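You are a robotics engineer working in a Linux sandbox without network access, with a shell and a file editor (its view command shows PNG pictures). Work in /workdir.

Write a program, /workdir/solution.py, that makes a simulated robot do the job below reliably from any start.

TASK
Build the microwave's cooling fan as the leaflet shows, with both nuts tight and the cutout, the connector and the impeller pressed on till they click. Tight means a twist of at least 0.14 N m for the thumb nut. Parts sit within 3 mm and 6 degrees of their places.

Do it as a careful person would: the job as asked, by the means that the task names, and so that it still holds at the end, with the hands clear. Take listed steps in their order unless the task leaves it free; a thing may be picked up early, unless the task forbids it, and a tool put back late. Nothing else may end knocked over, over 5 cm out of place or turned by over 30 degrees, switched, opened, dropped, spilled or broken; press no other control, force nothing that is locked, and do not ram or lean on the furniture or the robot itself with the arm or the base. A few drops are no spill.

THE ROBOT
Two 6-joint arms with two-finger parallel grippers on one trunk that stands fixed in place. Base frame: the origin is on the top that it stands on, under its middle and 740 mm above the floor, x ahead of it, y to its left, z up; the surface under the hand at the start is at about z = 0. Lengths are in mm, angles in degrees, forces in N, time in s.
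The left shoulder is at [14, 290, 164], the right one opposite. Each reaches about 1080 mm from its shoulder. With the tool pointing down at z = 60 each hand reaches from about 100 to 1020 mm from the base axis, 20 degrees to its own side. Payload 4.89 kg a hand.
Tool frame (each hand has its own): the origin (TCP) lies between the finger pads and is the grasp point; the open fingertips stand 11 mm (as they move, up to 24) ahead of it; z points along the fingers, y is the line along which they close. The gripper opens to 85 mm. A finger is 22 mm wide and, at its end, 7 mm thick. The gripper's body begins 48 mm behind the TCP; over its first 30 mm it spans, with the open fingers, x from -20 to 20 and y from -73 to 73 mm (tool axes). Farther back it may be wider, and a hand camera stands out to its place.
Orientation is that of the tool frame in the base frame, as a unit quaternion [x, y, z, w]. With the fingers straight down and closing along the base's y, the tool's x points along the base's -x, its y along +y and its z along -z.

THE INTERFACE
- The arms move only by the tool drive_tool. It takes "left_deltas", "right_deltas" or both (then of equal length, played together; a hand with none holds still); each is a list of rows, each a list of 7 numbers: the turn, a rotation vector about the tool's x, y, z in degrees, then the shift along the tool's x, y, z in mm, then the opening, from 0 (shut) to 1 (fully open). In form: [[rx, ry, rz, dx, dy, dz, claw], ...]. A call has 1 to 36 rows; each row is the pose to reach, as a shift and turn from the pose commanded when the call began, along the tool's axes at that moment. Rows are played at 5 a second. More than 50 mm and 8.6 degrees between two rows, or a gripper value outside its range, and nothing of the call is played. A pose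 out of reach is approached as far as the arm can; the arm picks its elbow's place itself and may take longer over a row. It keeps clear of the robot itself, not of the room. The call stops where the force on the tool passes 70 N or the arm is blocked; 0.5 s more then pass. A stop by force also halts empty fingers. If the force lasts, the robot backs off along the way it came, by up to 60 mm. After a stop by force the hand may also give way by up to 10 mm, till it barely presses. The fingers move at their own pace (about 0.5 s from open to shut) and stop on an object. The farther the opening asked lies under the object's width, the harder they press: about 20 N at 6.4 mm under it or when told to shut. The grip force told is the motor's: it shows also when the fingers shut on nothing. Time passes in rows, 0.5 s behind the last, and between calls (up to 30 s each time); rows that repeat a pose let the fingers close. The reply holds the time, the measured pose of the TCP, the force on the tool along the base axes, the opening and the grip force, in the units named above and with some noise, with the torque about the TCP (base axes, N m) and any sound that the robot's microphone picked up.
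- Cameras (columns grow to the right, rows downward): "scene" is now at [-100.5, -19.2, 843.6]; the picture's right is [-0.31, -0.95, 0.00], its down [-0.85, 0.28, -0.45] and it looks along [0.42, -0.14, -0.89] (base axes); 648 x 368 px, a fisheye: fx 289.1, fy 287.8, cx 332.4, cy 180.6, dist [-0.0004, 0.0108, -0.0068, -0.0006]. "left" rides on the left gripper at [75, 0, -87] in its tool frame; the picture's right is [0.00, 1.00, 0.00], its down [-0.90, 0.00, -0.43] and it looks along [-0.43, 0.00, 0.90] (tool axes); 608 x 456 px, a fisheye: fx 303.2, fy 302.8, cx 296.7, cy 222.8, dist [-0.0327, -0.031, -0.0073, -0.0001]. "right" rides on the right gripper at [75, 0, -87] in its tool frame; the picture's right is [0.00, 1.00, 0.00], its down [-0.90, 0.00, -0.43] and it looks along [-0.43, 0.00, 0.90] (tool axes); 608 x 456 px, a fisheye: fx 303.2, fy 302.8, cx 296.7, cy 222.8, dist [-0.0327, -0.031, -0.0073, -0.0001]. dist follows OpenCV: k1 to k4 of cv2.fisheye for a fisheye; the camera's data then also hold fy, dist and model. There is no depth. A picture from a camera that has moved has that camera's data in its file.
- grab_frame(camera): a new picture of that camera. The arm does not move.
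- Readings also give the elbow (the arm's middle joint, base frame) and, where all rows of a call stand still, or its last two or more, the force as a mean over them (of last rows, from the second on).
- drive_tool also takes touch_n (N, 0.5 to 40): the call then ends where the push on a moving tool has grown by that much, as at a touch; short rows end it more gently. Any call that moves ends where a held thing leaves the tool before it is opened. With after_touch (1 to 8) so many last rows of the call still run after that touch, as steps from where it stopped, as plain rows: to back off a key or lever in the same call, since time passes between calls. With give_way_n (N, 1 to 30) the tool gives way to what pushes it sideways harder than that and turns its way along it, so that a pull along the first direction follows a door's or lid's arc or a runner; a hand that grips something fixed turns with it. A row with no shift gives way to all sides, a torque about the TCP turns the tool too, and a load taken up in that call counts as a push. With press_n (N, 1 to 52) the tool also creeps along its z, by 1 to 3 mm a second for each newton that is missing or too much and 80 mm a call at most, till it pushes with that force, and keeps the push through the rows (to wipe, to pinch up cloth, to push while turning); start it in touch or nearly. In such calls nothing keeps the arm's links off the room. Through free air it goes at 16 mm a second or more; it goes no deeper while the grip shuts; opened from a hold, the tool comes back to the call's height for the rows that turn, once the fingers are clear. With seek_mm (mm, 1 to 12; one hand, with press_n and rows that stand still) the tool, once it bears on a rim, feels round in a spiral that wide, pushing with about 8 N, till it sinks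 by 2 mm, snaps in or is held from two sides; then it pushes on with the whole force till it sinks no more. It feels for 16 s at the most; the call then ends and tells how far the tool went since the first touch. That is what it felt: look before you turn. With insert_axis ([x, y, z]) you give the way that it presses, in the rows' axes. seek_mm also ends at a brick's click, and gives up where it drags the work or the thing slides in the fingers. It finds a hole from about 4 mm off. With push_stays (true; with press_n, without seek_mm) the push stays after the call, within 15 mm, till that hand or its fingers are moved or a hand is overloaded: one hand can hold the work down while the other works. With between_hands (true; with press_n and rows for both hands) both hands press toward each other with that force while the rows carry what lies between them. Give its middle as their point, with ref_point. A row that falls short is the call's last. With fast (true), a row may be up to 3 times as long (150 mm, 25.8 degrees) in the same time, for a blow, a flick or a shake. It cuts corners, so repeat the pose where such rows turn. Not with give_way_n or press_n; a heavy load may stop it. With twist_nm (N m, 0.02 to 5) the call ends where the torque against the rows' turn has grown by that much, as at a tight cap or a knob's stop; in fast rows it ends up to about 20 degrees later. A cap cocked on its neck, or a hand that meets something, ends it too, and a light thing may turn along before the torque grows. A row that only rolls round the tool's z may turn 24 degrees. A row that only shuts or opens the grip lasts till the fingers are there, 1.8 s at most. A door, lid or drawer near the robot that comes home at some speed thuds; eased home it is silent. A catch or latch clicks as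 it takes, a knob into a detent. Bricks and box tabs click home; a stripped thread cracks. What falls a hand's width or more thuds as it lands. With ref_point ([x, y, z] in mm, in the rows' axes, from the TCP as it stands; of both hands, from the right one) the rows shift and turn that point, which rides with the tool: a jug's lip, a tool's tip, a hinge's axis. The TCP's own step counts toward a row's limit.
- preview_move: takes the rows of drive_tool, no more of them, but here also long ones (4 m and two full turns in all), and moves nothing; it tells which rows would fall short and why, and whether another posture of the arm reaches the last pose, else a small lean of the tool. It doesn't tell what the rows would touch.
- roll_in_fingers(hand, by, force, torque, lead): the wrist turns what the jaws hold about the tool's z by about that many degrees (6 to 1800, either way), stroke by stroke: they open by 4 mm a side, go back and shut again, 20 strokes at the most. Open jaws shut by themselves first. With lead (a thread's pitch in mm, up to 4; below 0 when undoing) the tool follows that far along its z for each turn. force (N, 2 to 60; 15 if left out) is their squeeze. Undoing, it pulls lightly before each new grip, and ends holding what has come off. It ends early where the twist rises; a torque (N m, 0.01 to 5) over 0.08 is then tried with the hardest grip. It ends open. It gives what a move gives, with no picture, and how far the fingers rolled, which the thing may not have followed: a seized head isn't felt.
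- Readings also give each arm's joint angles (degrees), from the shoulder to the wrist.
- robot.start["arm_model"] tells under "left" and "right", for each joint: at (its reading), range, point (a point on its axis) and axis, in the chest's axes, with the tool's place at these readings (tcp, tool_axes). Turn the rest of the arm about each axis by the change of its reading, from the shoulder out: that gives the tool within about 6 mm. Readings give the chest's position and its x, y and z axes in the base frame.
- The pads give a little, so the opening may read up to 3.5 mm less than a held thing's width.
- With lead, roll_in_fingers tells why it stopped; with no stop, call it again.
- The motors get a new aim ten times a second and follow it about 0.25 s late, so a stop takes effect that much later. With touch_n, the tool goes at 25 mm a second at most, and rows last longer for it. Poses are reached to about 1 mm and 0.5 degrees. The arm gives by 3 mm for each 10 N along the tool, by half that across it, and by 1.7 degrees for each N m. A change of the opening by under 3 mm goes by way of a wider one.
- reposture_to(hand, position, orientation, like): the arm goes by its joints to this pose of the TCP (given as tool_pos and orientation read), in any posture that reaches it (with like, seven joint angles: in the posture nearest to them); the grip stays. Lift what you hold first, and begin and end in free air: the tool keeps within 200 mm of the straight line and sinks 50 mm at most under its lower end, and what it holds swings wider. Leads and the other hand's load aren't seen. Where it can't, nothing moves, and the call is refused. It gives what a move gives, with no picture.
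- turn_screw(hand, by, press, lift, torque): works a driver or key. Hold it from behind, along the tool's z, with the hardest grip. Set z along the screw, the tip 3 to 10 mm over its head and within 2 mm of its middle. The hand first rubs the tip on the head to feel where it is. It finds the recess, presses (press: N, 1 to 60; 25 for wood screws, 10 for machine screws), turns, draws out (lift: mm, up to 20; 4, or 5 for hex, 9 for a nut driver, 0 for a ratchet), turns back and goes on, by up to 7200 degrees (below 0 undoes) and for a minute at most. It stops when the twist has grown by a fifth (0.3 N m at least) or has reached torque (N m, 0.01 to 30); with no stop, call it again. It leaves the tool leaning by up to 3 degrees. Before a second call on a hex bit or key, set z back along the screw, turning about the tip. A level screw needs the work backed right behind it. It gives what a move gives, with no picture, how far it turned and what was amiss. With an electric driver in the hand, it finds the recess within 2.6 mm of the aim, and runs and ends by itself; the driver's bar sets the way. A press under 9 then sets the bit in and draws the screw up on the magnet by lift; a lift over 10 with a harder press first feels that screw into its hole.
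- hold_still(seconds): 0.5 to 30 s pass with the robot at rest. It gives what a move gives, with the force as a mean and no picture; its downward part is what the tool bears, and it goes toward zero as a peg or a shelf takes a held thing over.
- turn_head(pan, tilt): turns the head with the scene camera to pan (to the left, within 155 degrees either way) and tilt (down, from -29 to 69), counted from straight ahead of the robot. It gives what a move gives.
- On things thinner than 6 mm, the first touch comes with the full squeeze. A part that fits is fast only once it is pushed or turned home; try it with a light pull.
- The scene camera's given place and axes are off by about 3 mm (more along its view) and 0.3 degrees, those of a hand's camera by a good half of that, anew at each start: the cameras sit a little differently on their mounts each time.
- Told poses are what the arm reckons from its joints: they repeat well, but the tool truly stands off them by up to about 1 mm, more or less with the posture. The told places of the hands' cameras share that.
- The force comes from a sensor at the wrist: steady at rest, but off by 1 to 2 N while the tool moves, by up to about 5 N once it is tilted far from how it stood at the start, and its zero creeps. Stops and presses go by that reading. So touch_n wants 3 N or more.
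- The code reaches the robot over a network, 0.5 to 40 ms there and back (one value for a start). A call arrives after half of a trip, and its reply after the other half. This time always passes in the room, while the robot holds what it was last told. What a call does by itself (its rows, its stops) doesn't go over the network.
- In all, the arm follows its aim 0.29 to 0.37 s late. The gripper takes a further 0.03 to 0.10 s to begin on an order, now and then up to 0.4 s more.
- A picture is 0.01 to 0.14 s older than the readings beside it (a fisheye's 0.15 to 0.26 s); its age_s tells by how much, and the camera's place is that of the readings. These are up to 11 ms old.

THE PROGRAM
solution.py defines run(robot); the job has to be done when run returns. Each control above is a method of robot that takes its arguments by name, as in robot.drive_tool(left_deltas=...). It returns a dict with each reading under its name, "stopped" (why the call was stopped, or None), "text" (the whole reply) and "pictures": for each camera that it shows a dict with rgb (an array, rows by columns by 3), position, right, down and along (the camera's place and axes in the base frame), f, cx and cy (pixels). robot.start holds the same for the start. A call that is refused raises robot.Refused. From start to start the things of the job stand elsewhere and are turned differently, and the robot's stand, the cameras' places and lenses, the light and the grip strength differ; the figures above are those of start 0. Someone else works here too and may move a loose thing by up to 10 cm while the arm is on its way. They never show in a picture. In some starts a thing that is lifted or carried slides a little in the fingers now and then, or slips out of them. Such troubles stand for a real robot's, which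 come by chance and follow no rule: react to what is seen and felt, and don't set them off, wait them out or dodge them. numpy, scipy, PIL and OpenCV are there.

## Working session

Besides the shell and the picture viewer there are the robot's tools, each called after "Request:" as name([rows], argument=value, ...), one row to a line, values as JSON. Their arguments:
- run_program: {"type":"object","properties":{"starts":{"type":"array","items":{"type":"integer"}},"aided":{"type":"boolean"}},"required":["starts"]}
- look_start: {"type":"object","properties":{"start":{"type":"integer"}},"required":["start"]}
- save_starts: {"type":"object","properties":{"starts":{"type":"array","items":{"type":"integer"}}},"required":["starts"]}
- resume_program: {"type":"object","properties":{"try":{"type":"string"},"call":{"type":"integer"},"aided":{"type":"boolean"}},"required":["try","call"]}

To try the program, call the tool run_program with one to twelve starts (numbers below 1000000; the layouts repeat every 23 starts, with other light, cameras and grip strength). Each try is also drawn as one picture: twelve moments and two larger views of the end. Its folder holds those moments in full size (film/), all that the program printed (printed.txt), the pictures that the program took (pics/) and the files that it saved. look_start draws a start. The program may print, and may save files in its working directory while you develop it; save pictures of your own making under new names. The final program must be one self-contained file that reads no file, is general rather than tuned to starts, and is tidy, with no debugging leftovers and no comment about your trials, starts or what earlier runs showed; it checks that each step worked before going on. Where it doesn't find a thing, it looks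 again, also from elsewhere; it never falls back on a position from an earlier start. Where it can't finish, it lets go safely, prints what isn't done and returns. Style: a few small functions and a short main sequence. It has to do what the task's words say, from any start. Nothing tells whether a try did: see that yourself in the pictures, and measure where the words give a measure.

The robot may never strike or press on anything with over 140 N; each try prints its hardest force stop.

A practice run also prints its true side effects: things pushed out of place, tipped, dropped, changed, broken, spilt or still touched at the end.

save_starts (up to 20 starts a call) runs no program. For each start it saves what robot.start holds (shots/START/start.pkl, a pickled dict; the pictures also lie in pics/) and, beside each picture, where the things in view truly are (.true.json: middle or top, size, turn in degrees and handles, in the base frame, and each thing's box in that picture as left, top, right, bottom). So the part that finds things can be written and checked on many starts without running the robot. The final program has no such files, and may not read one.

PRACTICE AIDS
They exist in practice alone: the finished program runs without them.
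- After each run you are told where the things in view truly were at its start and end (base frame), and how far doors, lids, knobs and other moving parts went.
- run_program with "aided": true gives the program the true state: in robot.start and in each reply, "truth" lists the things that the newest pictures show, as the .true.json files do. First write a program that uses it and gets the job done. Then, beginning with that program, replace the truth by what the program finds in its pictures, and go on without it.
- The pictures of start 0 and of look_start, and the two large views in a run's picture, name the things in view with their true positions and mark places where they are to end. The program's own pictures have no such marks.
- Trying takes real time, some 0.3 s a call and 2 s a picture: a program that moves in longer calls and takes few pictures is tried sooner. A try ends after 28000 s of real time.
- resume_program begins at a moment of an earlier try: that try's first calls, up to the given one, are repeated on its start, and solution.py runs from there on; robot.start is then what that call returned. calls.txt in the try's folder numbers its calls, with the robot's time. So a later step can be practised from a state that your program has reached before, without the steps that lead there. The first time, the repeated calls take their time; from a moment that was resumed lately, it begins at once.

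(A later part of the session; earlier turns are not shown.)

```bash
cd /workdir && cat src/f_plan.py src/g_bench.py src/h_work.py
```

```text
# ---------------------------------------------------------------- choosing a grasp

Plan = collections.namedtuple("Plan", "cost hand part hold width opening pick seat")


def grasp(point, yaw, width, lean):
    """The tool's pose in the part's frame. A leaning finger takes the part with its lower corner."""
    aside = 7 * np.clip(lean / 30, -1, 1)
    lift = (11 - abs(aside)) * abs(np.sin(np.radians(lean)))
    return (shifted(pose(point, yaw), z=lift) @ pose(turn=(0, lean, 0)) @ pose((-aside, 0, 0))
            @ DOWN @ pose((0, 0, -fingertip(width))))


def rated(hand, places, hold, opening, relief):
    """Those of a part's poses at which the hand can hold it so, the best first: cost, the wrist's turn, pose."""
    stances = [(T, hand.stance(T @ hold)) for T in places
               if (T @ hold)[2, 2] < -0.45 and norm((T @ hold)[:2, 3] - hand.foot * (1, -1)) > 320]
    stances = [(T, stance) for T, stance in stances if 200 < stance[1] < 800 and abs(stance[3]) < 160]
    rooms = relief.room([T @ hold for T, _ in stances], opening) if stances else []
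    good = [(16 / room + abs(roll) / 100 + norm(lean) / 5 + max(reach - 450, 0) / 50 + max(250 - reach, 0) / 10, heading + roll, T)
            for room, (T, (heading, reach, _, roll, *lean)) in zip(rooms, stances)
            if room and hand.shoulder_clears(heading, relief)]
    return sorted(good, key=lambda entry: entry[0])


def plans(hand, part, seats, relief, exact):
    """Ways for the hand to take the part and to set it on one of the seats, as far as the relief leaves room."""
    found, kind = [], part.kind
    for (point, yaw, width, cost, rough), lean in itertools.product(kind.grips, (0, 15, -15, 30, -30, 45, -45)):
        if exact and (rough or abs(lean) > kind.lean):
            continue
        hold, places = grasp(point, yaw, width, lean), [part.T @ spin for spin in kind.spins]
        openings = [min((rough or width) + spare, 85) for spare in (13, 6)]
        picks = [(price + extra + 15 * part.failures(T @ hold), turn, T @ hold, opening)
                 for opening, extra in zip(openings, (0, 6)) for price, turn, T in rated(hand, places, hold, opening, relief)]
        puts = rated(hand, [seat @ spin for seat in seats for spin in kind.spins], hold, width + 7, relief) if picks else []
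        for price, turn, pick, opening in picks if puts else []:
            more, seat = min(((more + abs(end - turn) / 90, T) for more, end, T in puts), key=lambda pair: pair[0])
            found.append(Plan(cost + price + more, hand, part, hold, width, opening, pick, seat))
    return found


def alike(a, b):
    turn = inv(a.pick) @ b.pick
    return a.hand is b.hand and a.part is b.part and turn[2, 2] > 0.985 and turn[0, 0] > 0.7


def lookouts(plan, relief):
    """Two poses on the way to a part from which the hand's camera sees it."""
    roll = plan.hand.stance(plan.pick)[3]
    return [plan.hand.above(plan.pick @ pose((0, 0, -back), turn), relief) for back, turn in ((60, np.copysign(60, roll)), (25, 0))]


def feasible(plan, relief):
    """Whether the arm can follow the plan, with some reach to spare."""
    hand, (far, near) = plan.hand, lookouts(plan, relief)
    inward = (*hand.foot, 0) - plan.pick[:3, 3] * (1, 1, 0)
    spare = shifted(plan.pick, *(8 * inward / norm(inward) - (0, 0, 2)))
    there, back = hand.route(hand.tool, far, relief), hand.route(plan.pick, plan.seat @ plan.hold, relief)
    return hand.can_reach(thinned(there, 16) + [near, plan.pick, spare] + thinned(back, 16))
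# ---------------------------------------------------------------- what is known of the table

# Places from which the left hand surveys the table (x, y, z, yaw); the right hand's are their mirror images.
SURVEYS = [[(330, 590, 280, 100), (420, 400, 260, 0), (420, 110, 260, 0), (220, 110, 260, 10), (270, 240, 260, 100)],
           [(330, 600, 300, 20), (400, 300, 260, 90), (400, 40, 260, 90), (210, 70, 260, 90), (290, 280, 260, -20)]]


class Bench:
    """The hands, the base and the leaflet, the loose and the built parts, and whatever else lies about."""

    def __init__(self, robot):
        self.hands = [Hand(robot, "left"), Hand(robot, "right")]
        self.surveys = itertools.cycle(SURVEYS)
        self.base = self.leaflet = self.covered = None
        self.loose, self.built, self.fixed, self.clutter = [], [], [], []

    def relief(self, without=None, clutter=True, axis=None):
        """What the hand has to keep clear of, but for one part, and for a stud or shaft that runs along the axis."""
        parts = [part.cloud for part in self.loose + self.built if part is not without]
        points = np.vstack([np.zeros((1, 3)), *self.fixed, *parts, *self.clutter * clutter])
        return Relief(points if axis is None else points[norm(points[:, :2] - axis[:2, 3], axis=1) > 4])

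    def park(self, hand):
        if norm(hand.tool[:3, 3] - hand.home[:3, 3]) > 20:
            hand.travel(hand.home, self.relief())

    def use(self, hand):
        """Gets the other arm out of this hand's way."""
        self.park(self.hands[hand is self.hands[0]])
        return hand

    def views_from(self, hand, poses):
        self.use(hand).aim, relief = 85, self.relief()
        return [hand.look_from(T, relief) for T in poses]

    def survey(self):
        """Each hand's views of its half of the table, from other places than the last time."""
        places = next(self.surveys)
        return [self.views_from(hand, [pose((x, y * hand.side, z), yaw * hand.side) @ DOWN for x, y, z, yaw in places])
                for hand in self.hands]

    def calibrate(self, hand):
        """Looks at the base from four sides, to learn where it is and how the hand's camera sits."""
        x, y, _ = self.base[:3, 3]
        heading = hand.stance(pose((x, y, 0)) @ DOWN)[0]
        views = self.views_from(hand, [pose((x, y, z), heading + roll) @ DOWN
                                       for roll, z in ((135, 165), (45, 185), (-45, 165), (-135, 185))])
        hand.base, correction, share = fit_mount(self.base, views)
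        hand.mount = hand.mount @ correction
        return share > 0.55

    def get_ready(self):
        """Finds the base, the leaflet and the parts."""
        for _ in range(3):
            rounds = self.survey()
            (self.base, share), self.leaflet = find_fixture(sum(rounds, [])), find_leaflet(sum(rounds, []))
            self.fixed = [apply(self.base, FIXTURE.cloud), apply(self.leaflet, LEAFLET.cloud)]
            if share > 0.3 and all(self.calibrate(hand) for hand in self.hands[::-1]):
                self.base = self.hands[0].base
                self.fixed[0] = apply(self.base, FIXTURE.cloud)
                return self.take_stock(rounds)
        raise Trouble("the base was not found")

    def chart(self, views, window=TABLE):
        """A map of these views, without the things that are known to stand there."""
        chart = Map(views, window)
        chart.allowed = apply(inv(self.leaflet), chart.grid)[..., 0] < 0
        chart.allowed |= abs(apply(inv(self.leaflet), chart.grid)[..., 1]) > 225
        chart.allowed &= abs(chart.grid[..., 0] - 310) < 310
        for cloud in [self.fixed[1]] + [post.cloud for post in POSTS] + [part.cloud for part in self.built + self.loose]:
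            chart.hide(cloud)
        return chart

    def missing(self):
        known = collections.Counter(part.kind for part in self.loose + self.built)
        return {kind: kind.count - known[kind] for kind in KINDS}

    def take_stock(self, rounds):
        """Finds all loose parts anew in the views of a survey."""
        for hand, views in zip(self.hands, rounds):
            for view in views:
                view.camera = view.told @ hand.mount
        self.loose = []
        chart = self.chart(sum(rounds, []))
        self.covered = chart.patches(THING, 0)
        self.loose = identify(chart, self.missing(), self.fixed[0])
        self.clutter = [chart.patches(THING, 5), chart.patches(WOOD, 11)]

    def search_near(self, point):
        """Looks round this point for the parts that are missing."""
        hand = self.hands[int(point[1] < 0)]
        heading, reach, *_ = hand.stance(pose(point) @ DOWN)
        poses = [hand.tool_at([heading, np.clip(reach, 260, 420), 480, roll, 0, 0, 0]) for roll in (70, 0, -70)]
        chart = self.chart(self.views_from(hand, poses), np.repeat(point[:2], 2) + (-180, 180, -180, 180))
        self.loose += identify(chart, self.missing(), self.fixed[0])

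    def free_seats(self, part):
        """Poses in which the part could rest on bare mat, well within reach and not far from where it is."""
        spots = np.mgrid[220:461:20, -360:361:20, :1].reshape(3, -1).T
        taken = np.vstack([self.covered, *self.fixed] + [other.cloud for other in self.loose])
        gaps = KDTree(taken[:, :2]).query(spots[:, :2])[0] - part.kind.shape.size / 2
        reaches = norm(abs(spots[:, :2]) - self.hands[0].foot, axis=1)
        costs = 10 * (55 - gaps).clip(0) + 5 * (310 - reaches).clip(0) + norm(spots - part.middle, axis=1)
        yaws = range(0, part.kind.period or 1, 30)
        return [pose(spots[costs.argmin()], yaw) @ part.kind.rests[0] @ pose(-part.kind.shape.middle * (1, 1, 0)) for yaw in yaws]


# ---------------------------------------------------------------- taking a part


def choose(bench, parts, seats, exact):
    """The best plan for taking one of the parts to one of the seats that an arm can follow, if there is any."""
    relief, refused = bench.relief(), []
    for clutter in (True, False):
        options = [plan for part in parts for room in [bench.relief(part, clutter, seats[0])]
                   for hand in bench.hands for plan in plans(hand, part, seats, room, exact)]
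        for plan in sorted(options, key=lambda plan: plan.cost):
            if len(refused) < 20 and not any(alike(plan, other) for other in refused):
                bench.use(plan.hand).aim = plan.opening
                if feasible(plan, relief):
                    return plan
                refused.append(plan)
    return None


def inspect(bench, plan):
    """Looks at the part twice on the way to it and corrects its pose; returns how that has changed."""
    hand, part, relief = plan.hand, plan.part, bench.relief()
    views = [hand.look_from(T, relief) for T in lookouts(plan, relief)]
    T, _ = best_fit(part.kind, part.T, views)
    if share_met(part.kind.shape, T, views[1]) < 0.4:
        bench.loose.remove(part)
        raise Lost(part, "is not where it was")
    T = min((T @ spin for spin in part.kind.spins), key=lambda new: norm(turn_of(inv(new) @ part.T)))
    change, part.T = T @ inv(part.T), T
    return change


def grab(bench, plan, pick):
    """Goes down over the part, shuts the fingers on it and lifts it a little."""
    hand, part, near = plan.hand, plan.part, pick @ pose((0, 0, -25))
    hand.move(shifted(near, z=max(hand.tool[2, 3] - near[2, 3], 0)))
    hand.drive(through([hand.tool, near, pick], 5), touch_n=6)
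    if norm(hand.tool[:3, 3] - pick[:3, 3]) < 2.5:
        hand.grip(0)
        if abs(hand.opening - plan.width + 0.3) < min(2, plan.width / 2):
            hand.load = Part(part.kind, inv(hand.tool) @ pick @ inv(plan.hold), width=plan.width)
            bench.loose.remove(part)
            hand.move(shifted(hand.tool, z=15), step=8)
            return hand.check_load()
        hand.grip(plan.opening)
    hand.move(near, step=8)
    part.failed.append(pick)
    raise Trouble(f"the fingers did not get hold of a {part.kind.name}")


def take(bench, parts, seats, exact):
    """Picks up one of the parts so that it can go on one of the seats; returns the plan, or None if there is none."""
    for _ in range(3):
        plan = choose(bench, parts, seats, exact)
        if plan is None:
            return None
        pick = inspect(bench, plan) @ plan.pick
        if norm(turn_of(inv(plan.pick) @ pick)) < 12 and bench.relief(plan.part, False).room([pick], plan.opening)[0]:
            grab(bench, plan, pick)
            return plan
    raise Trouble(f"no sure grasp was found for a {parts[0].kind.name}")


# ---------------------------------------------------------------- moving a part aside

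def lower(hand, seat, below=3):
    """Lets the load down till it touches; returns how high it then stands over its seat."""
    hand.move(shifted(seat, z=-below) @ inv(hand.load.T), step=4, touch_n=5)
    hand.check_load()
    return height(hand, seat)


def height(hand, seat):
    return (inv(seat) @ hand.tool @ hand.load.T)[2, 3]


def set_down(bench, hand):
    """Sets the load down on a free spot."""
    load, relief = hand.load, bench.relief()
    seats = [seat @ spin for seat in bench.free_seats(Part(load.kind, hand.tool @ load.T)) for spin in load.kind.spins]
    for _, _, seat in rated(hand, seats, inv(load.T), load.width + 7, relief):
        if hand.can_reach(hand.route(hand.tool, seat @ inv(load.T), relief)):
            hand.travel(shifted(seat, z=15) @ inv(load.T), relief)
            lower(hand, seat, 8)
            bench.loose.append(Part(load.kind, seat))
            return hand.let_go(load.width)
    raise Trouble(f"there is no free spot for a {load.kind.name}")


def move_aside(bench, part):
    """Moves the part to a free spot; tells whether that could be done."""
    plan = take(bench, [part], bench.free_seats(part), exact=False)
    if plan:
        set_down(bench, plan.hand)
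        bench.loose[-1].moved = True
    return bool(plan)


def gap_between(part, cloud):
    return KDTree(cloud[:, :2]).query(part.cloud[:, :2])[0].min()


def make_way(bench, part):
    """Frees a part that cannot go straight to its seat: moves it aside, or else a neighbour."""
    near = [other for other in bench.loose if not other.moved and gap_between(other, part.cloud) < 50]
    if not any(move_aside(bench, other) for other in sorted(near, key=lambda other: norm(other.middle - part.middle))):
        bench.loose.remove(part)
        raise Lost(part, "cannot be reached")


def clear_base(bench):
    """Moves aside whatever lies where the fan is to stand."""
    for part in [part for part in bench.loose if gap_between(part, apply(bench.base, STATOR.cloud)) < 16]:
        make_way(bench, part)


def search(bench, kind, round_):
    """Looks over the whole table for a missing part; if it stays missing, also under the large ones."""
    bench.take_stock(bench.survey())
    lids = [part for part in bench.loose if part.kind in (stator, impeller)]
    if lids and not any(part.kind is kind for part in bench.loose):
        lid = lids[round_ % len(lids)]
        place = lid.middle
        if move_aside(bench, lid):
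            bench.search_near(place)


# ---------------------------------------------------------------- fitting a part

def sight(bench, hand):
    """Measures the load and the base in one picture."""
    view, load = hand.look(), hand.load
    pivot = inv(load.T) @ pose((0, 0, fingertip(hand.opening) - 4))
    spread = (1.5, 1, 0.1, 0.5, 1, 2 * bool(load.kind.period))
    T, share = fit(load.kind.shape, hand.tool @ load.T, [view], spread, pivot=pivot)
    if share < 0.3:
        raise Trouble(f"a {load.kind.name} has slid in the fingers")
    load.T = inv(hand.tool) @ T
    covers = [(part.kind.shape, part.T) for part in bench.built + [Part(load.kind, T)] if part.kind.large]
    return fit(BASE, hand.base, [view], (1, 1, 0, 0, 0, 0.3), (3, 2, 1.5), covers)[0]


def insert(bench, hand, step, seat):
    """Carries the load over its seat (given in the base's frame) and lets it down, feeling for the way in."""
    hand.travel(shifted(hand.base @ seat, z=step.entry + 12) @ inv(hand.load.T), bench.relief())
    for _ in range(3):
        goal = sight(bench, hand) @ seat
        above = min(height(hand, goal) - 6, step.entry + 4)
        for _ in range(2):
            hand.move(shifted(goal, z=above) @ inv(hand.load.T), touch_n=8)
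        lower(hand, goal)
        for options in ({}, {"seek_mm": 4}):
            if height(hand, goal) > 2.5:
                hand.press(7, **options)
                hand.check_load()
        if height(hand, goal) < 2.5:
            return
        hand.move(shifted(hand.tool, z=12), step=5)
    raise Trouble(f"{step.name} does not go on")


def click(hand):
    """Presses the load on till it clicks."""
    for force in (15, 22, 26):
        if not hand.clicked:
            hand.press(force)
    if not hand.clicked:
        raise Trouble(f"the {hand.load.kind.name} has not clicked")


def roll_to(hand, roll, opening, **options):
    """Rolls the tool about its own axis to this roll of the wrist; tells whether it got there."""
    turn = hand.stance(hand.tool)[3] - roll
    count = int(abs(turn) / 23.5) + 1
    return hand.drive([hand.tool] + [hand.tool @ pose(yaw=turn * k / count) for k in range(count + 1)], opening, **options)


def twist(hand, torque, by):
    """Tightens the nut between the fingers, which begin and end clear of the shaft; tells whether the torque was reached."""
    roll = wrap(yaw_of(hand.base) + 125 - hand.stance(hand.tool)[0] - 40, 180) + 40
    roll_to(hand, roll, NUT_OPEN)
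    reply = hand.note(hand.robot.roll_in_fingers(hand=hand.name, by=by, force=30, torque=torque))
    return "torque" in str(reply["stopped"])


NUT_OPEN, NUT_SHUT, PITCH = 27, 16.5, 0.8


def tighten(hand):
    """Runs the nut down its stud, stroke by stroke, and tightens it."""
    axis, turned = hand.tool @ hand.load.T, 0
    heading, level = hand.stance(hand.tool)[0], hand.tool[2, 3]
    for _ in range(16):
        start = hand.stance(hand.tool)[3]
        free = roll_to(hand, -150, NUT_SHUT, twist_nm=0.07)
        hand.check_load()
        turned += start - hand.stance(hand.tool)[3]
        if not free and turned > 1400 and (twist(hand, 0.17, 70) or twist(hand, 0.17, 70)):
            twist(hand, 0.22, 40)
            return
        roll_to(hand, 150, NUT_OPEN)
        hand.move(pose((*axis[:2, 3], level - min(PITCH * turned / 360, 5)), heading + 150) @ DOWN)
    raise Trouble("a thumb nut does not get tight")


def confirm(bench, hand, part):
    """Tells whether a picture shows the part on its seat; if not, the hand looks from two more sides."""
    covers = [(other.kind.shape, other.T) for other in bench.built if other is not part]
    for roll in (None, 50, -50):
        if roll:
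            hand.aim = 85
            T = pose(part.middle + (0, 0, 40), hand.stance(hand.tool)[0] + roll) @ DOWN
            hand.travel(hand.above(T, bench.relief()), bench.relief())
        if fit(part.kind.shape, part.T, [hand.look()], (1.5, 1.5, 0, 0, 0, 1), (4, 3, 2, 1.5), covers)[1] > 0.46:
            return True
    return False


# ---------------------------------------------------------------- the leaflet's steps

# Each step: its name, the part, its seat in the base's frame, the height over the seat at which the part
# meets its guide, and what makes it fast.
Step = collections.namedtuple("Step", "name kind seat entry fasten", defaults=[None])
STEPS = [Step("the lower bridge", bridge, (0, 0, 20), 63),
         Step("the lower bush", bush, (0, 0, 23), 5),
         Step("the lower left spacer", spacer, (0, 30, 28), 55),
         Step("the lower right spacer", spacer, (0, -30, 28), 55),
         Step("the stator", stator, (0, 0, 40), 43),
         Step("the rotor", rotor, (0, 0, 22), 18),
         Step("the upper left spacer", spacer, (0, 30, 56), 27),
         Step("the upper right spacer", spacer, (0, -30, 56), 27),
         Step("the upper bridge", bridge, (0, 0, 68), 30),
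         Step("the upper bush", bush, (0, 0, 71), 27),
         Step("the left thumb nut", nut, (0, 30, 81), 2, tighten),
         Step("the right thumb nut", nut, (0, -30, 81), 2, tighten),
         Step("the connector", connector, (41, -11.5, 64), 4, click),
         Step("the cutout", cutout, (41, 11.5, 64), 4, click),
         Step("the impeller", impeller, (0, 0, 86), 12, click),
         Step("the shroud", shroud, (0, 0, 20), 100)]


def attempt(bench, step, round_):
    """One go at a step, or at what has to be done first; tells whether the step is now done."""
    clear_base(bench)
    parts = [part for part in bench.loose if part.kind is step.kind]
    if not parts:
        return search(bench, step.kind, round_)
    plan = take(bench, parts, [bench.base @ pose(step.seat)], exact=True)
    if plan is None:
        return make_way(bench, parts[round_ % len(parts)])
    hand, seat = plan.hand, inv(bench.base) @ plan.seat
    hand.clicked = False
    insert(bench, hand, step, seat)
    if step.fasten:
        step.fasten(hand)
    hand.let_go(plan.width)
    part = Part(step.kind, shifted(hand.base @ seat, z=-5 * (step.fasten is tighten)))
    bench.built.append(part)
    if not confirm(bench, hand, part):
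        raise Lost(bench.built.pop(), "is not on its seat")
    return True


def recover(bench, trouble):
    """Frees the hands and looks for a part that went astray."""
    print(f"{trouble}; trying again")
    for hand in bench.hands:
        if hand.load:
            set_down(bench, hand)
    if isinstance(trouble, Lost):
        bench.search_near(trouble.part.middle)


def assemble(bench, step):
    trouble = None
    for round_ in range(10):
        try:
            if trouble:
                recover(bench, trouble)
            trouble = None
            if attempt(bench, step, round_):
                return
        except Trouble as new:
            trouble = new
    raise trouble or Trouble(f"no {step.kind.name} could be taken")


def withdraw(bench):
    """Sets down what is still held and takes the hands clear."""
    for hand in bench.hands:
        with contextlib.suppress(Trouble, hand.robot.Refused):
            if hand.load:
                set_down(bench, hand)
        with contextlib.suppress(Trouble, hand.robot.Refused):
            bench.park(hand)


def run(robot):
    bench, steps = Bench(robot), list(STEPS)
    try:
        bench.get_ready()
        while steps:
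            assemble(bench, steps[0])
            print(f"{steps.pop(0).name} is on")
    except (Trouble, robot.Refused) as trouble:
        print(f"Stopped: {trouble}. Not done: {', '.join(step.name for step in steps)}.")
    withdraw(bench)
```

```bash
cd /workdir && cat dev.py dev2.py sm.py lg.sh mk.sh sub.py; ls runs
```

```text
import pickle, os, time
np.set_printoptions(precision=2,suppress=True,linewidth=170)
def extra(rep): return ' / '.join(l for l in rep['text'].split('\n') if not l.startswith(('time','left_','right_','chest','head','left joints','right joints')))
def ps(T): return f"{T[:3,3]} yaw {yaw_of(T):.1f} lean {turn_of(pose(yaw=-yaw_of(T))@T@(DOWN if T[2,2]<0 else np.eye(4)))[:2]}"
_k=[0]
def show(tag,shape,T,views,S=300,covers=()):
    ims=[]
    for v in views:
        eye=apply(inv(T),v.camera[:3,3]); P,_=shape.edges(eye); uv=v.pixels(apply(T,P[~shape.hides(P,eye)]))
        lo=uv.min(0); hi=uv.max(0); sz=(hi-lo).max()*1.2+24; lo=(lo+hi)/2-sz/2; k=S/sz
        M=np.array([[k,0,-lo[0]*k],[0,k,-lo[1]*k]])
        im=cv2.warpAffine(v.image.clip(0,255).astype(np.uint8),M,(S,S),flags=cv2.INTER_CUBIC)
        for p,ok in zip(uv,v.sees(uv)): cv2.circle(im,tuple(((p-lo)*k*8).astype(int).tolist()),5,(0,255,255) if ok else (255,0,255),-1,shift=3)
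        im=im[::-1,::-1].copy(); cv2.putText(im,tag,(3,14),0,.45,(255,255,0)); ims.append(im)
    os.makedirs('fits',exist_ok=True); _k[0]+=1
    cv2.imwrite(f'fits/{_k[0]:03d}_{tag.split()[0]}.png',np.hstack(ims)[:,:,::-1])
BYNAME={k.name:k for k in KINDS}
def from_truth(t):
    k=BYNAME[t['name']]; c=np.array(t['centre']); yaw=t['yaw']+90
    T=pose(c,yaw)
    if k is stator: T=T@pose(turn=(0,-t['tilt'],0))
    mid=(k.shape.low+k.shape.high)/2
    if k is connector: mid[0]=0
    return Part(k,T@pose(-mid))
def middle_of(p):
    mid=(p.kind.shape.low+p.kind.shape.high)/2
    if p.kind is connector: mid[0]=0
    return apply(p.T,mid)
# ---- development wrapper
import traceback, re
_log=open('log.txt','w',buffering=1); _R=[None]
def L(*a): print(f'{_R[0].n:4d} {_R[0].t:5.0f}',*a,file=_log)
class Spy2:
    def __init__(s,r,n=0): s.r=r; s.start=r.start; s.Refused=r.Refused; s.n=n; s.t=r.start['time']; s.truth=r.start.get('truth',[]); s.last={}; s.seen=[]; s.pv=collections.Counter()
    def __getattr__(s,k):
        def f(**kw):
            if s.t>1500: raise RuntimeError('too long')
            rep=getattr(s.r,k)(**kw); s.n+=1; s.t=rep.get('time',s.t); s.last=rep
            if 'truth' in rep and k=='grab_frame': s.truth=rep['truth']; s.seen=s.seen[-9:]+[s.truth]
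            e=extra(rep) if k not in('grab_frame','preview_move') else ''
            if k=='preview_move' and 'every row' not in rep['text']:
                m=re.search(r'(left|right) hand would.*?\(row (\d+): ([^;(]*)',rep['text']); s.pv[m.group(1)[0]+':'+m.group(3)[-12:] if m else rep['text'][:80]]+=1
            elif s.pv: L('   PV',dict(s.pv)); s.pv.clear()
            for a,b in (("; the commanded pose now lies on the row's line, as far along as the tool got",''),('the force on the tool changed by as much as was asked','touch'),('; the commanded pose is now the measured one',''),('it sank and bears again, or is held from two sides','sank'),('tool went since the first touch','went')): e=e.replace(a,b)
            if e and not (e.endswith('touch') and '/' not in e and kw.get('touch_n')==5): L('   >',e[:300])
            return rep
        return f
def tru(part):
    c=[t for t in _R[0].truth if t['name']==part.kind.name]
    if not c: return ''
    m=middle_of(part); t=min(c,key=lambda t:norm(np.array(t['centre'])-m))
    return f"true-est {(t['centre']-m).round(1)} tilt {t['tilt']}"+(f" dyaw {wrap(t['yaw']+90-yaw_of(part.T),part.kind.period):.0f}" if part.kind.period else '')
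def p3(T): return f"{T[:3,3].round(1)} y{yaw_of(T):.0f} t{tilt_of(T@DOWN if T[2,2]<-.3 else T):.1f}"
def wrapf(name,after=None,before=None,owner=None):
    f=getattr(owner,name) if owner else globals()[name]
    def g(*a,**k):
        t0=time.process_time(); b=before(*a,**k) if before else None
        r=f(*a,**k)
        if after: after(r,b,time.process_time()-t0,*a,**k)
        return r
    setattr(owner,name,g) if owner else globals().__setitem__(name,g)
_views=[]
wrapf('look',lambda r,b,dt,h:(_views.append(r),_views.__delitem__(slice(0,-4))),owner=Hand)
_vi=View.__init__
def _vi2(s,picture,mount=np.eye(4),tool=None,opening=0): _vi(s,picture,mount,tool,opening); s.src=(picture,mount,tool,opening)
View.__init__=_vi2
def keep(tag,*o): os.makedirs('kept',exist_ok=True); pickle.dump(o,open(f'kept/{_R[0].n:04d}_{tag}.pkl','wb'))
def pp(parts): return [(p.kind.name,p.T) for p in parts]
wrapf('calibrate',lambda r,b,dt,s,h:(L('cal',h.name,r,'%.2f'%np.mean([share_met(BASE,h.base,v) for v in _views[-4:]]),p3(h.base),h.mount[:3,3].round(1),turn_of(h.mount).round(2)),keep('cal',[v.src for v in _views[-4:]],s.base)),owner=Bench)
wrapf('survey',lambda r,b,dt,s:keep('survey',[[v.src for v in vs] for vs in r],_R[0].seen),owner=Bench)
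def _stock(r,b,dt,s,rounds):
    L('stock %.0fs'%dt,' '.join(f'{p.kind.name.split()[-1]}({p.middle[0]:.0f},{p.middle[1]:.0f},{p.T[2,3]:.0f},t{tilt_of(p.T):.0f}|{p.score:.2f})' for p in s.loose),'MISSING',[k.name for k,n in s.missing().items() if n])
    keep('stock',[[v.src for v in vs] for vs in rounds],[h.mount for h in s.hands],s.base,s.leaflet,pp(s.built))
wrapf('take_stock',_stock,owner=Bench)
def _near(r,b,dt,s,point):
    L('near',np.round(point),[(p.kind.name,p3(p.T),round(p.score,2),tru(p)) for p in s.loose[b:]],'TRUTH',[(t['name'],t['centre'],t.get('tilt')) for t in _R[0].truth if t['name'] in BYNAME and s.missing()[BYNAME[t['name']]]+sum(p.kind.name==t['name'] for p in s.loose[b:]) and norm(np.array(t['centre'])-point)<260])
    keep('near',[v.src for v in _views[-3:]],point,s.base,s.leaflet,pp(s.built),pp(s.loose[:b]),_R[0].truth)
wrapf('search_near',_near,lambda s,p:len(s.loose),owner=Bench)
wrapf('choose',lambda r,b,dt,*a:L('plan %.0fs'%dt,*(['none'] if r is None else [r.part.kind.name,'%.1f'%r.cost,r.hand.name,'w',r.width,r.opening,p3(r.pick),'|',p3(r.seat@r.hold)])))
_insp=inspect
def inspect(bench,plan):
    T0=plan.part.T
    try: return _insp(bench,plan)
    finally:
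        p=plan.part; L('seen',p3(p.T),'d',(p.T-T0)[:3,3].round(1),'sh %.2f %.2f'%tuple(share_met(p.kind.shape,p.T,v) for v in _views[-2:]),tru(p))
        show('seen',p.kind.shape,p.T,_views[-2:],200); keep('seen',[v.src for v in _views[-2:]],p.kind.name,T0,_R[0].truth)
wrapf('grip',lambda r,b,dt,h,o:L('shut',h.opening,p3(h.tool)) if o==0 else None,owner=Hand)
wrapf('grab',lambda r,b,dt,bench,plan,pick:None)
def _sight(r,b,dt,bench,h):
    p=Part(h.load.kind,h.tool@h.load.T); L('sight','d',(h.load.T-b)[:3,3].round(1),turn_of(h.load.T@inv(b)).round(1),'sh %.2f'%share_met(p.kind.shape,p.T,_views[-1]),'base',(r-h.base)[:2,3].round(1),tru(p))
    show('held',p.kind.shape,p.T,_views[-1:],200); keep('held',_views[-1].src,p.kind.name,b,h.base,pp(bench.built),_R[0].truth)
wrapf('sight',_sight,lambda bench,h:h.load.T)
wrapf('lower',lambda r,b,dt,h,seat,below=3:L('lower',(inv(seat)@h.tool@h.load.T)[:3,3].round(1)))
wrapf('press',lambda r,b,dt,h,f,**k:L('press',f,h.tool[:3,3]-b,_R[0].last[h.name+'_wrist_force'],_R[0].last.get('heard')),lambda h,f,**k:h.tool[:3,3],owner=Hand)
wrapf('set_down',lambda r,b,dt,bench,h:L('setdown',bench.loose[-1].kind.name,p3(bench.loose[-1].T)))
def _conf(r,b,dt,bench,h,p):
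    T,q=fit(p.kind.shape,p.T,_views[-1:],(1.5,1.5,0,0,0,1),(4,3,2,1.5),[(o.kind.shape,o.T) for o in bench.built[:-1]])
    L('confirm',r,'%.2f'%q,(T-p.T)[:2,3].round(1),tru(p)); show('put',p.kind.shape,p.T,_views[-1:],200); keep('put',_views[-1].src,p.kind.name,p.T,h.base,pp(bench.built[:-1]),_R[0].truth)
wrapf('confirm',_conf)
wrapf('feasible',lambda r,b,dt,p,rel:print(int(r),p.hand.name[0],p.part.kind.name.split()[-1],p.pick[:3,3].round(),p.hand.stance(p.pick).round(),'' if r else re.sub(r'(\d+, )+','',extra(_R[0].last))[24:110],file=_pv))
_pv=open('pv.txt','w',buffering=1); _T0=time.time(); cv2.setNumThreads(1)
def _rec(bench,t): L('TROUBLE',t)
wrapf('recover',None,_rec)
def _asm(bench,step):
    L('=====',step.name)
    pickle.dump((STEPS.index(step),[(h.mount,h.base) for h in bench.hands],bench.base,bench.leaflet,bench.covered,bench.fixed,bench.clutter,pp(bench.loose),pp(bench.built)),open(f'st_{_R[0].n}.pkl','wb'))
wrapf('assemble',None,_asm)
_run=run
def print(*a,**k):
    import builtins
    if 'file' in k: builtins.print(*a,**k)
    elif not str(a[0]).endswith('is on') and 'trying again' not in str(a[0]): builtins.print(*a,**k); L(*a)
def run(robot):
    global STEPS
    if robot.start['time']>.5:
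        d,n=open('/workdir/resume.txt').read().split(); _R[0]=Spy2(robot,int(n))
        k,hs,*st,loose,built=pickle.load(open(f'/workdir/runs/{d}/st_{n}.pkl','rb')); ALL=STEPS
        def ready(b):
            for h,x in zip(b.hands,hs): h.mount,h.base=x
            b.base,b.leaflet,b.covered,b.fixed,b.clutter=st; b.loose,b.built=[[Part(BYNAME[n],T) for n,T in l] for l in (loose,built)]
        Bench.get_ready=ready; _a=assemble
        globals()['assemble']=lambda bench,step:_a(bench,step) if k<=STEPS.index(step)<END else None
    else:
        _R[0]=Spy2(robot); _a=assemble
        globals()['assemble']=lambda bench,step:_a(bench,step) if STEPS.index(step)<END else None
    try: _run(_R[0])
    except Exception: L(traceback.format_exc()); raise
    L('END')
END=99
import sys,re,glob
# compact log: anomalies only
for d in sys.argv[1:]:
    print('#####',d); step=''; prev=[]
    for l in open(f'runs/{d}/log.txt'):
        l=re.sub(r' +',' ',l.rstrip()).replace('[ ','[').replace('np.float32','').replace('true-est','te').replace('bearing ','').replace('nylon ','').replace('bronze ','').replace('thumb ','').replace('motor ','').replace('thermal ','').replace('fan ','')
        if '=====' in l: step=l; prev=[]; continue
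        bad=any(k in l for k in ('TROUBLE','Stopped','Traceback','Error',' near ','setdown','none','force on','blocked','leant','out of reach','left the','thud','crack','slid','cal right F','cal left F'))
        if 'stock' in l and "MISSING []" not in l: print(l[:20],l[l.index('MISSING'):])
        if bad:
            if step: print(step); step=''
            for p in prev[-2:] if 'TROUBLE' in l else []: print('  ',p[:170])
            print(l[:200]); prev=[]
        elif 'PV' not in l: prev.append(l)
#!/bin/bash
# lg.sh run from to
awk -v a=$2 -v b=$3 '$1>=a && $1<=b' runs/$1/log.txt | sed -E 's/ +/ /g; s/\[ /[/g; s/true-est/te/; s/bearing |nylon |bronze |thumb |motor |thermal |fan //g; s/np.float32//g; s/stops so far[^/]*\/ //; s/\(the readings.*//' | grep -v "> stops so far" | cut -c1-${4:-170}
#!/bin/bash
cd /workdir; cat src/[a-y]_*.py "$@" > solution.py; python3 -m py_compile solution.py
def sub(f,*pairs):
    f='/workdir/'+f; s=open(f).read()
    for a,b in zip(pairs[::2],pairs[1::2]):
        assert a in s,(f,a); s=s.replace(a,b)
    open(f,'w').write(s)
def cut(f,a,b,new):
    f='/workdir/'+f; s=open(f).read(); i=s.index(a); j=s.index(b,i) if b else len(s); open(f,'w').write(s[:i]+new+s[j:])
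003_start3
004_start3
005_start3
006_start14
007_start3
008_start3
009_start3
010_start22
011_start0
011_start1
011_start10
011_start11
011_start2
011_start3
011_start4
011_start5
011_start6
011_start7
011_start8
011_start9
012_start12
012_start13
012_start14
012_start15
012_start16
012_start17
012_start18
012_start19
012_start20
012_start21
012_start22
013_start22
014_start22
015_start22
016_start22
017_start22
018_start22
019_start22
020_start22
021_start10
021_start3
022_start22
022_start3
023_start0
023_start1
023_start10
023_start11
023_start2
023_start3
023_start4
023_start5
023_start6
023_start7
023_start8
023_start9
```

```bash
cd /workdir && ./mk.sh dev.py dev2.py && python3 -c "import solution" && rm -f log.txt pv.txt; free -m
```

```text
               total        used        free      shared  buff/cache   available
Mem:            3984         366        3332          13         510        3618
Swap:              0           0           0
```

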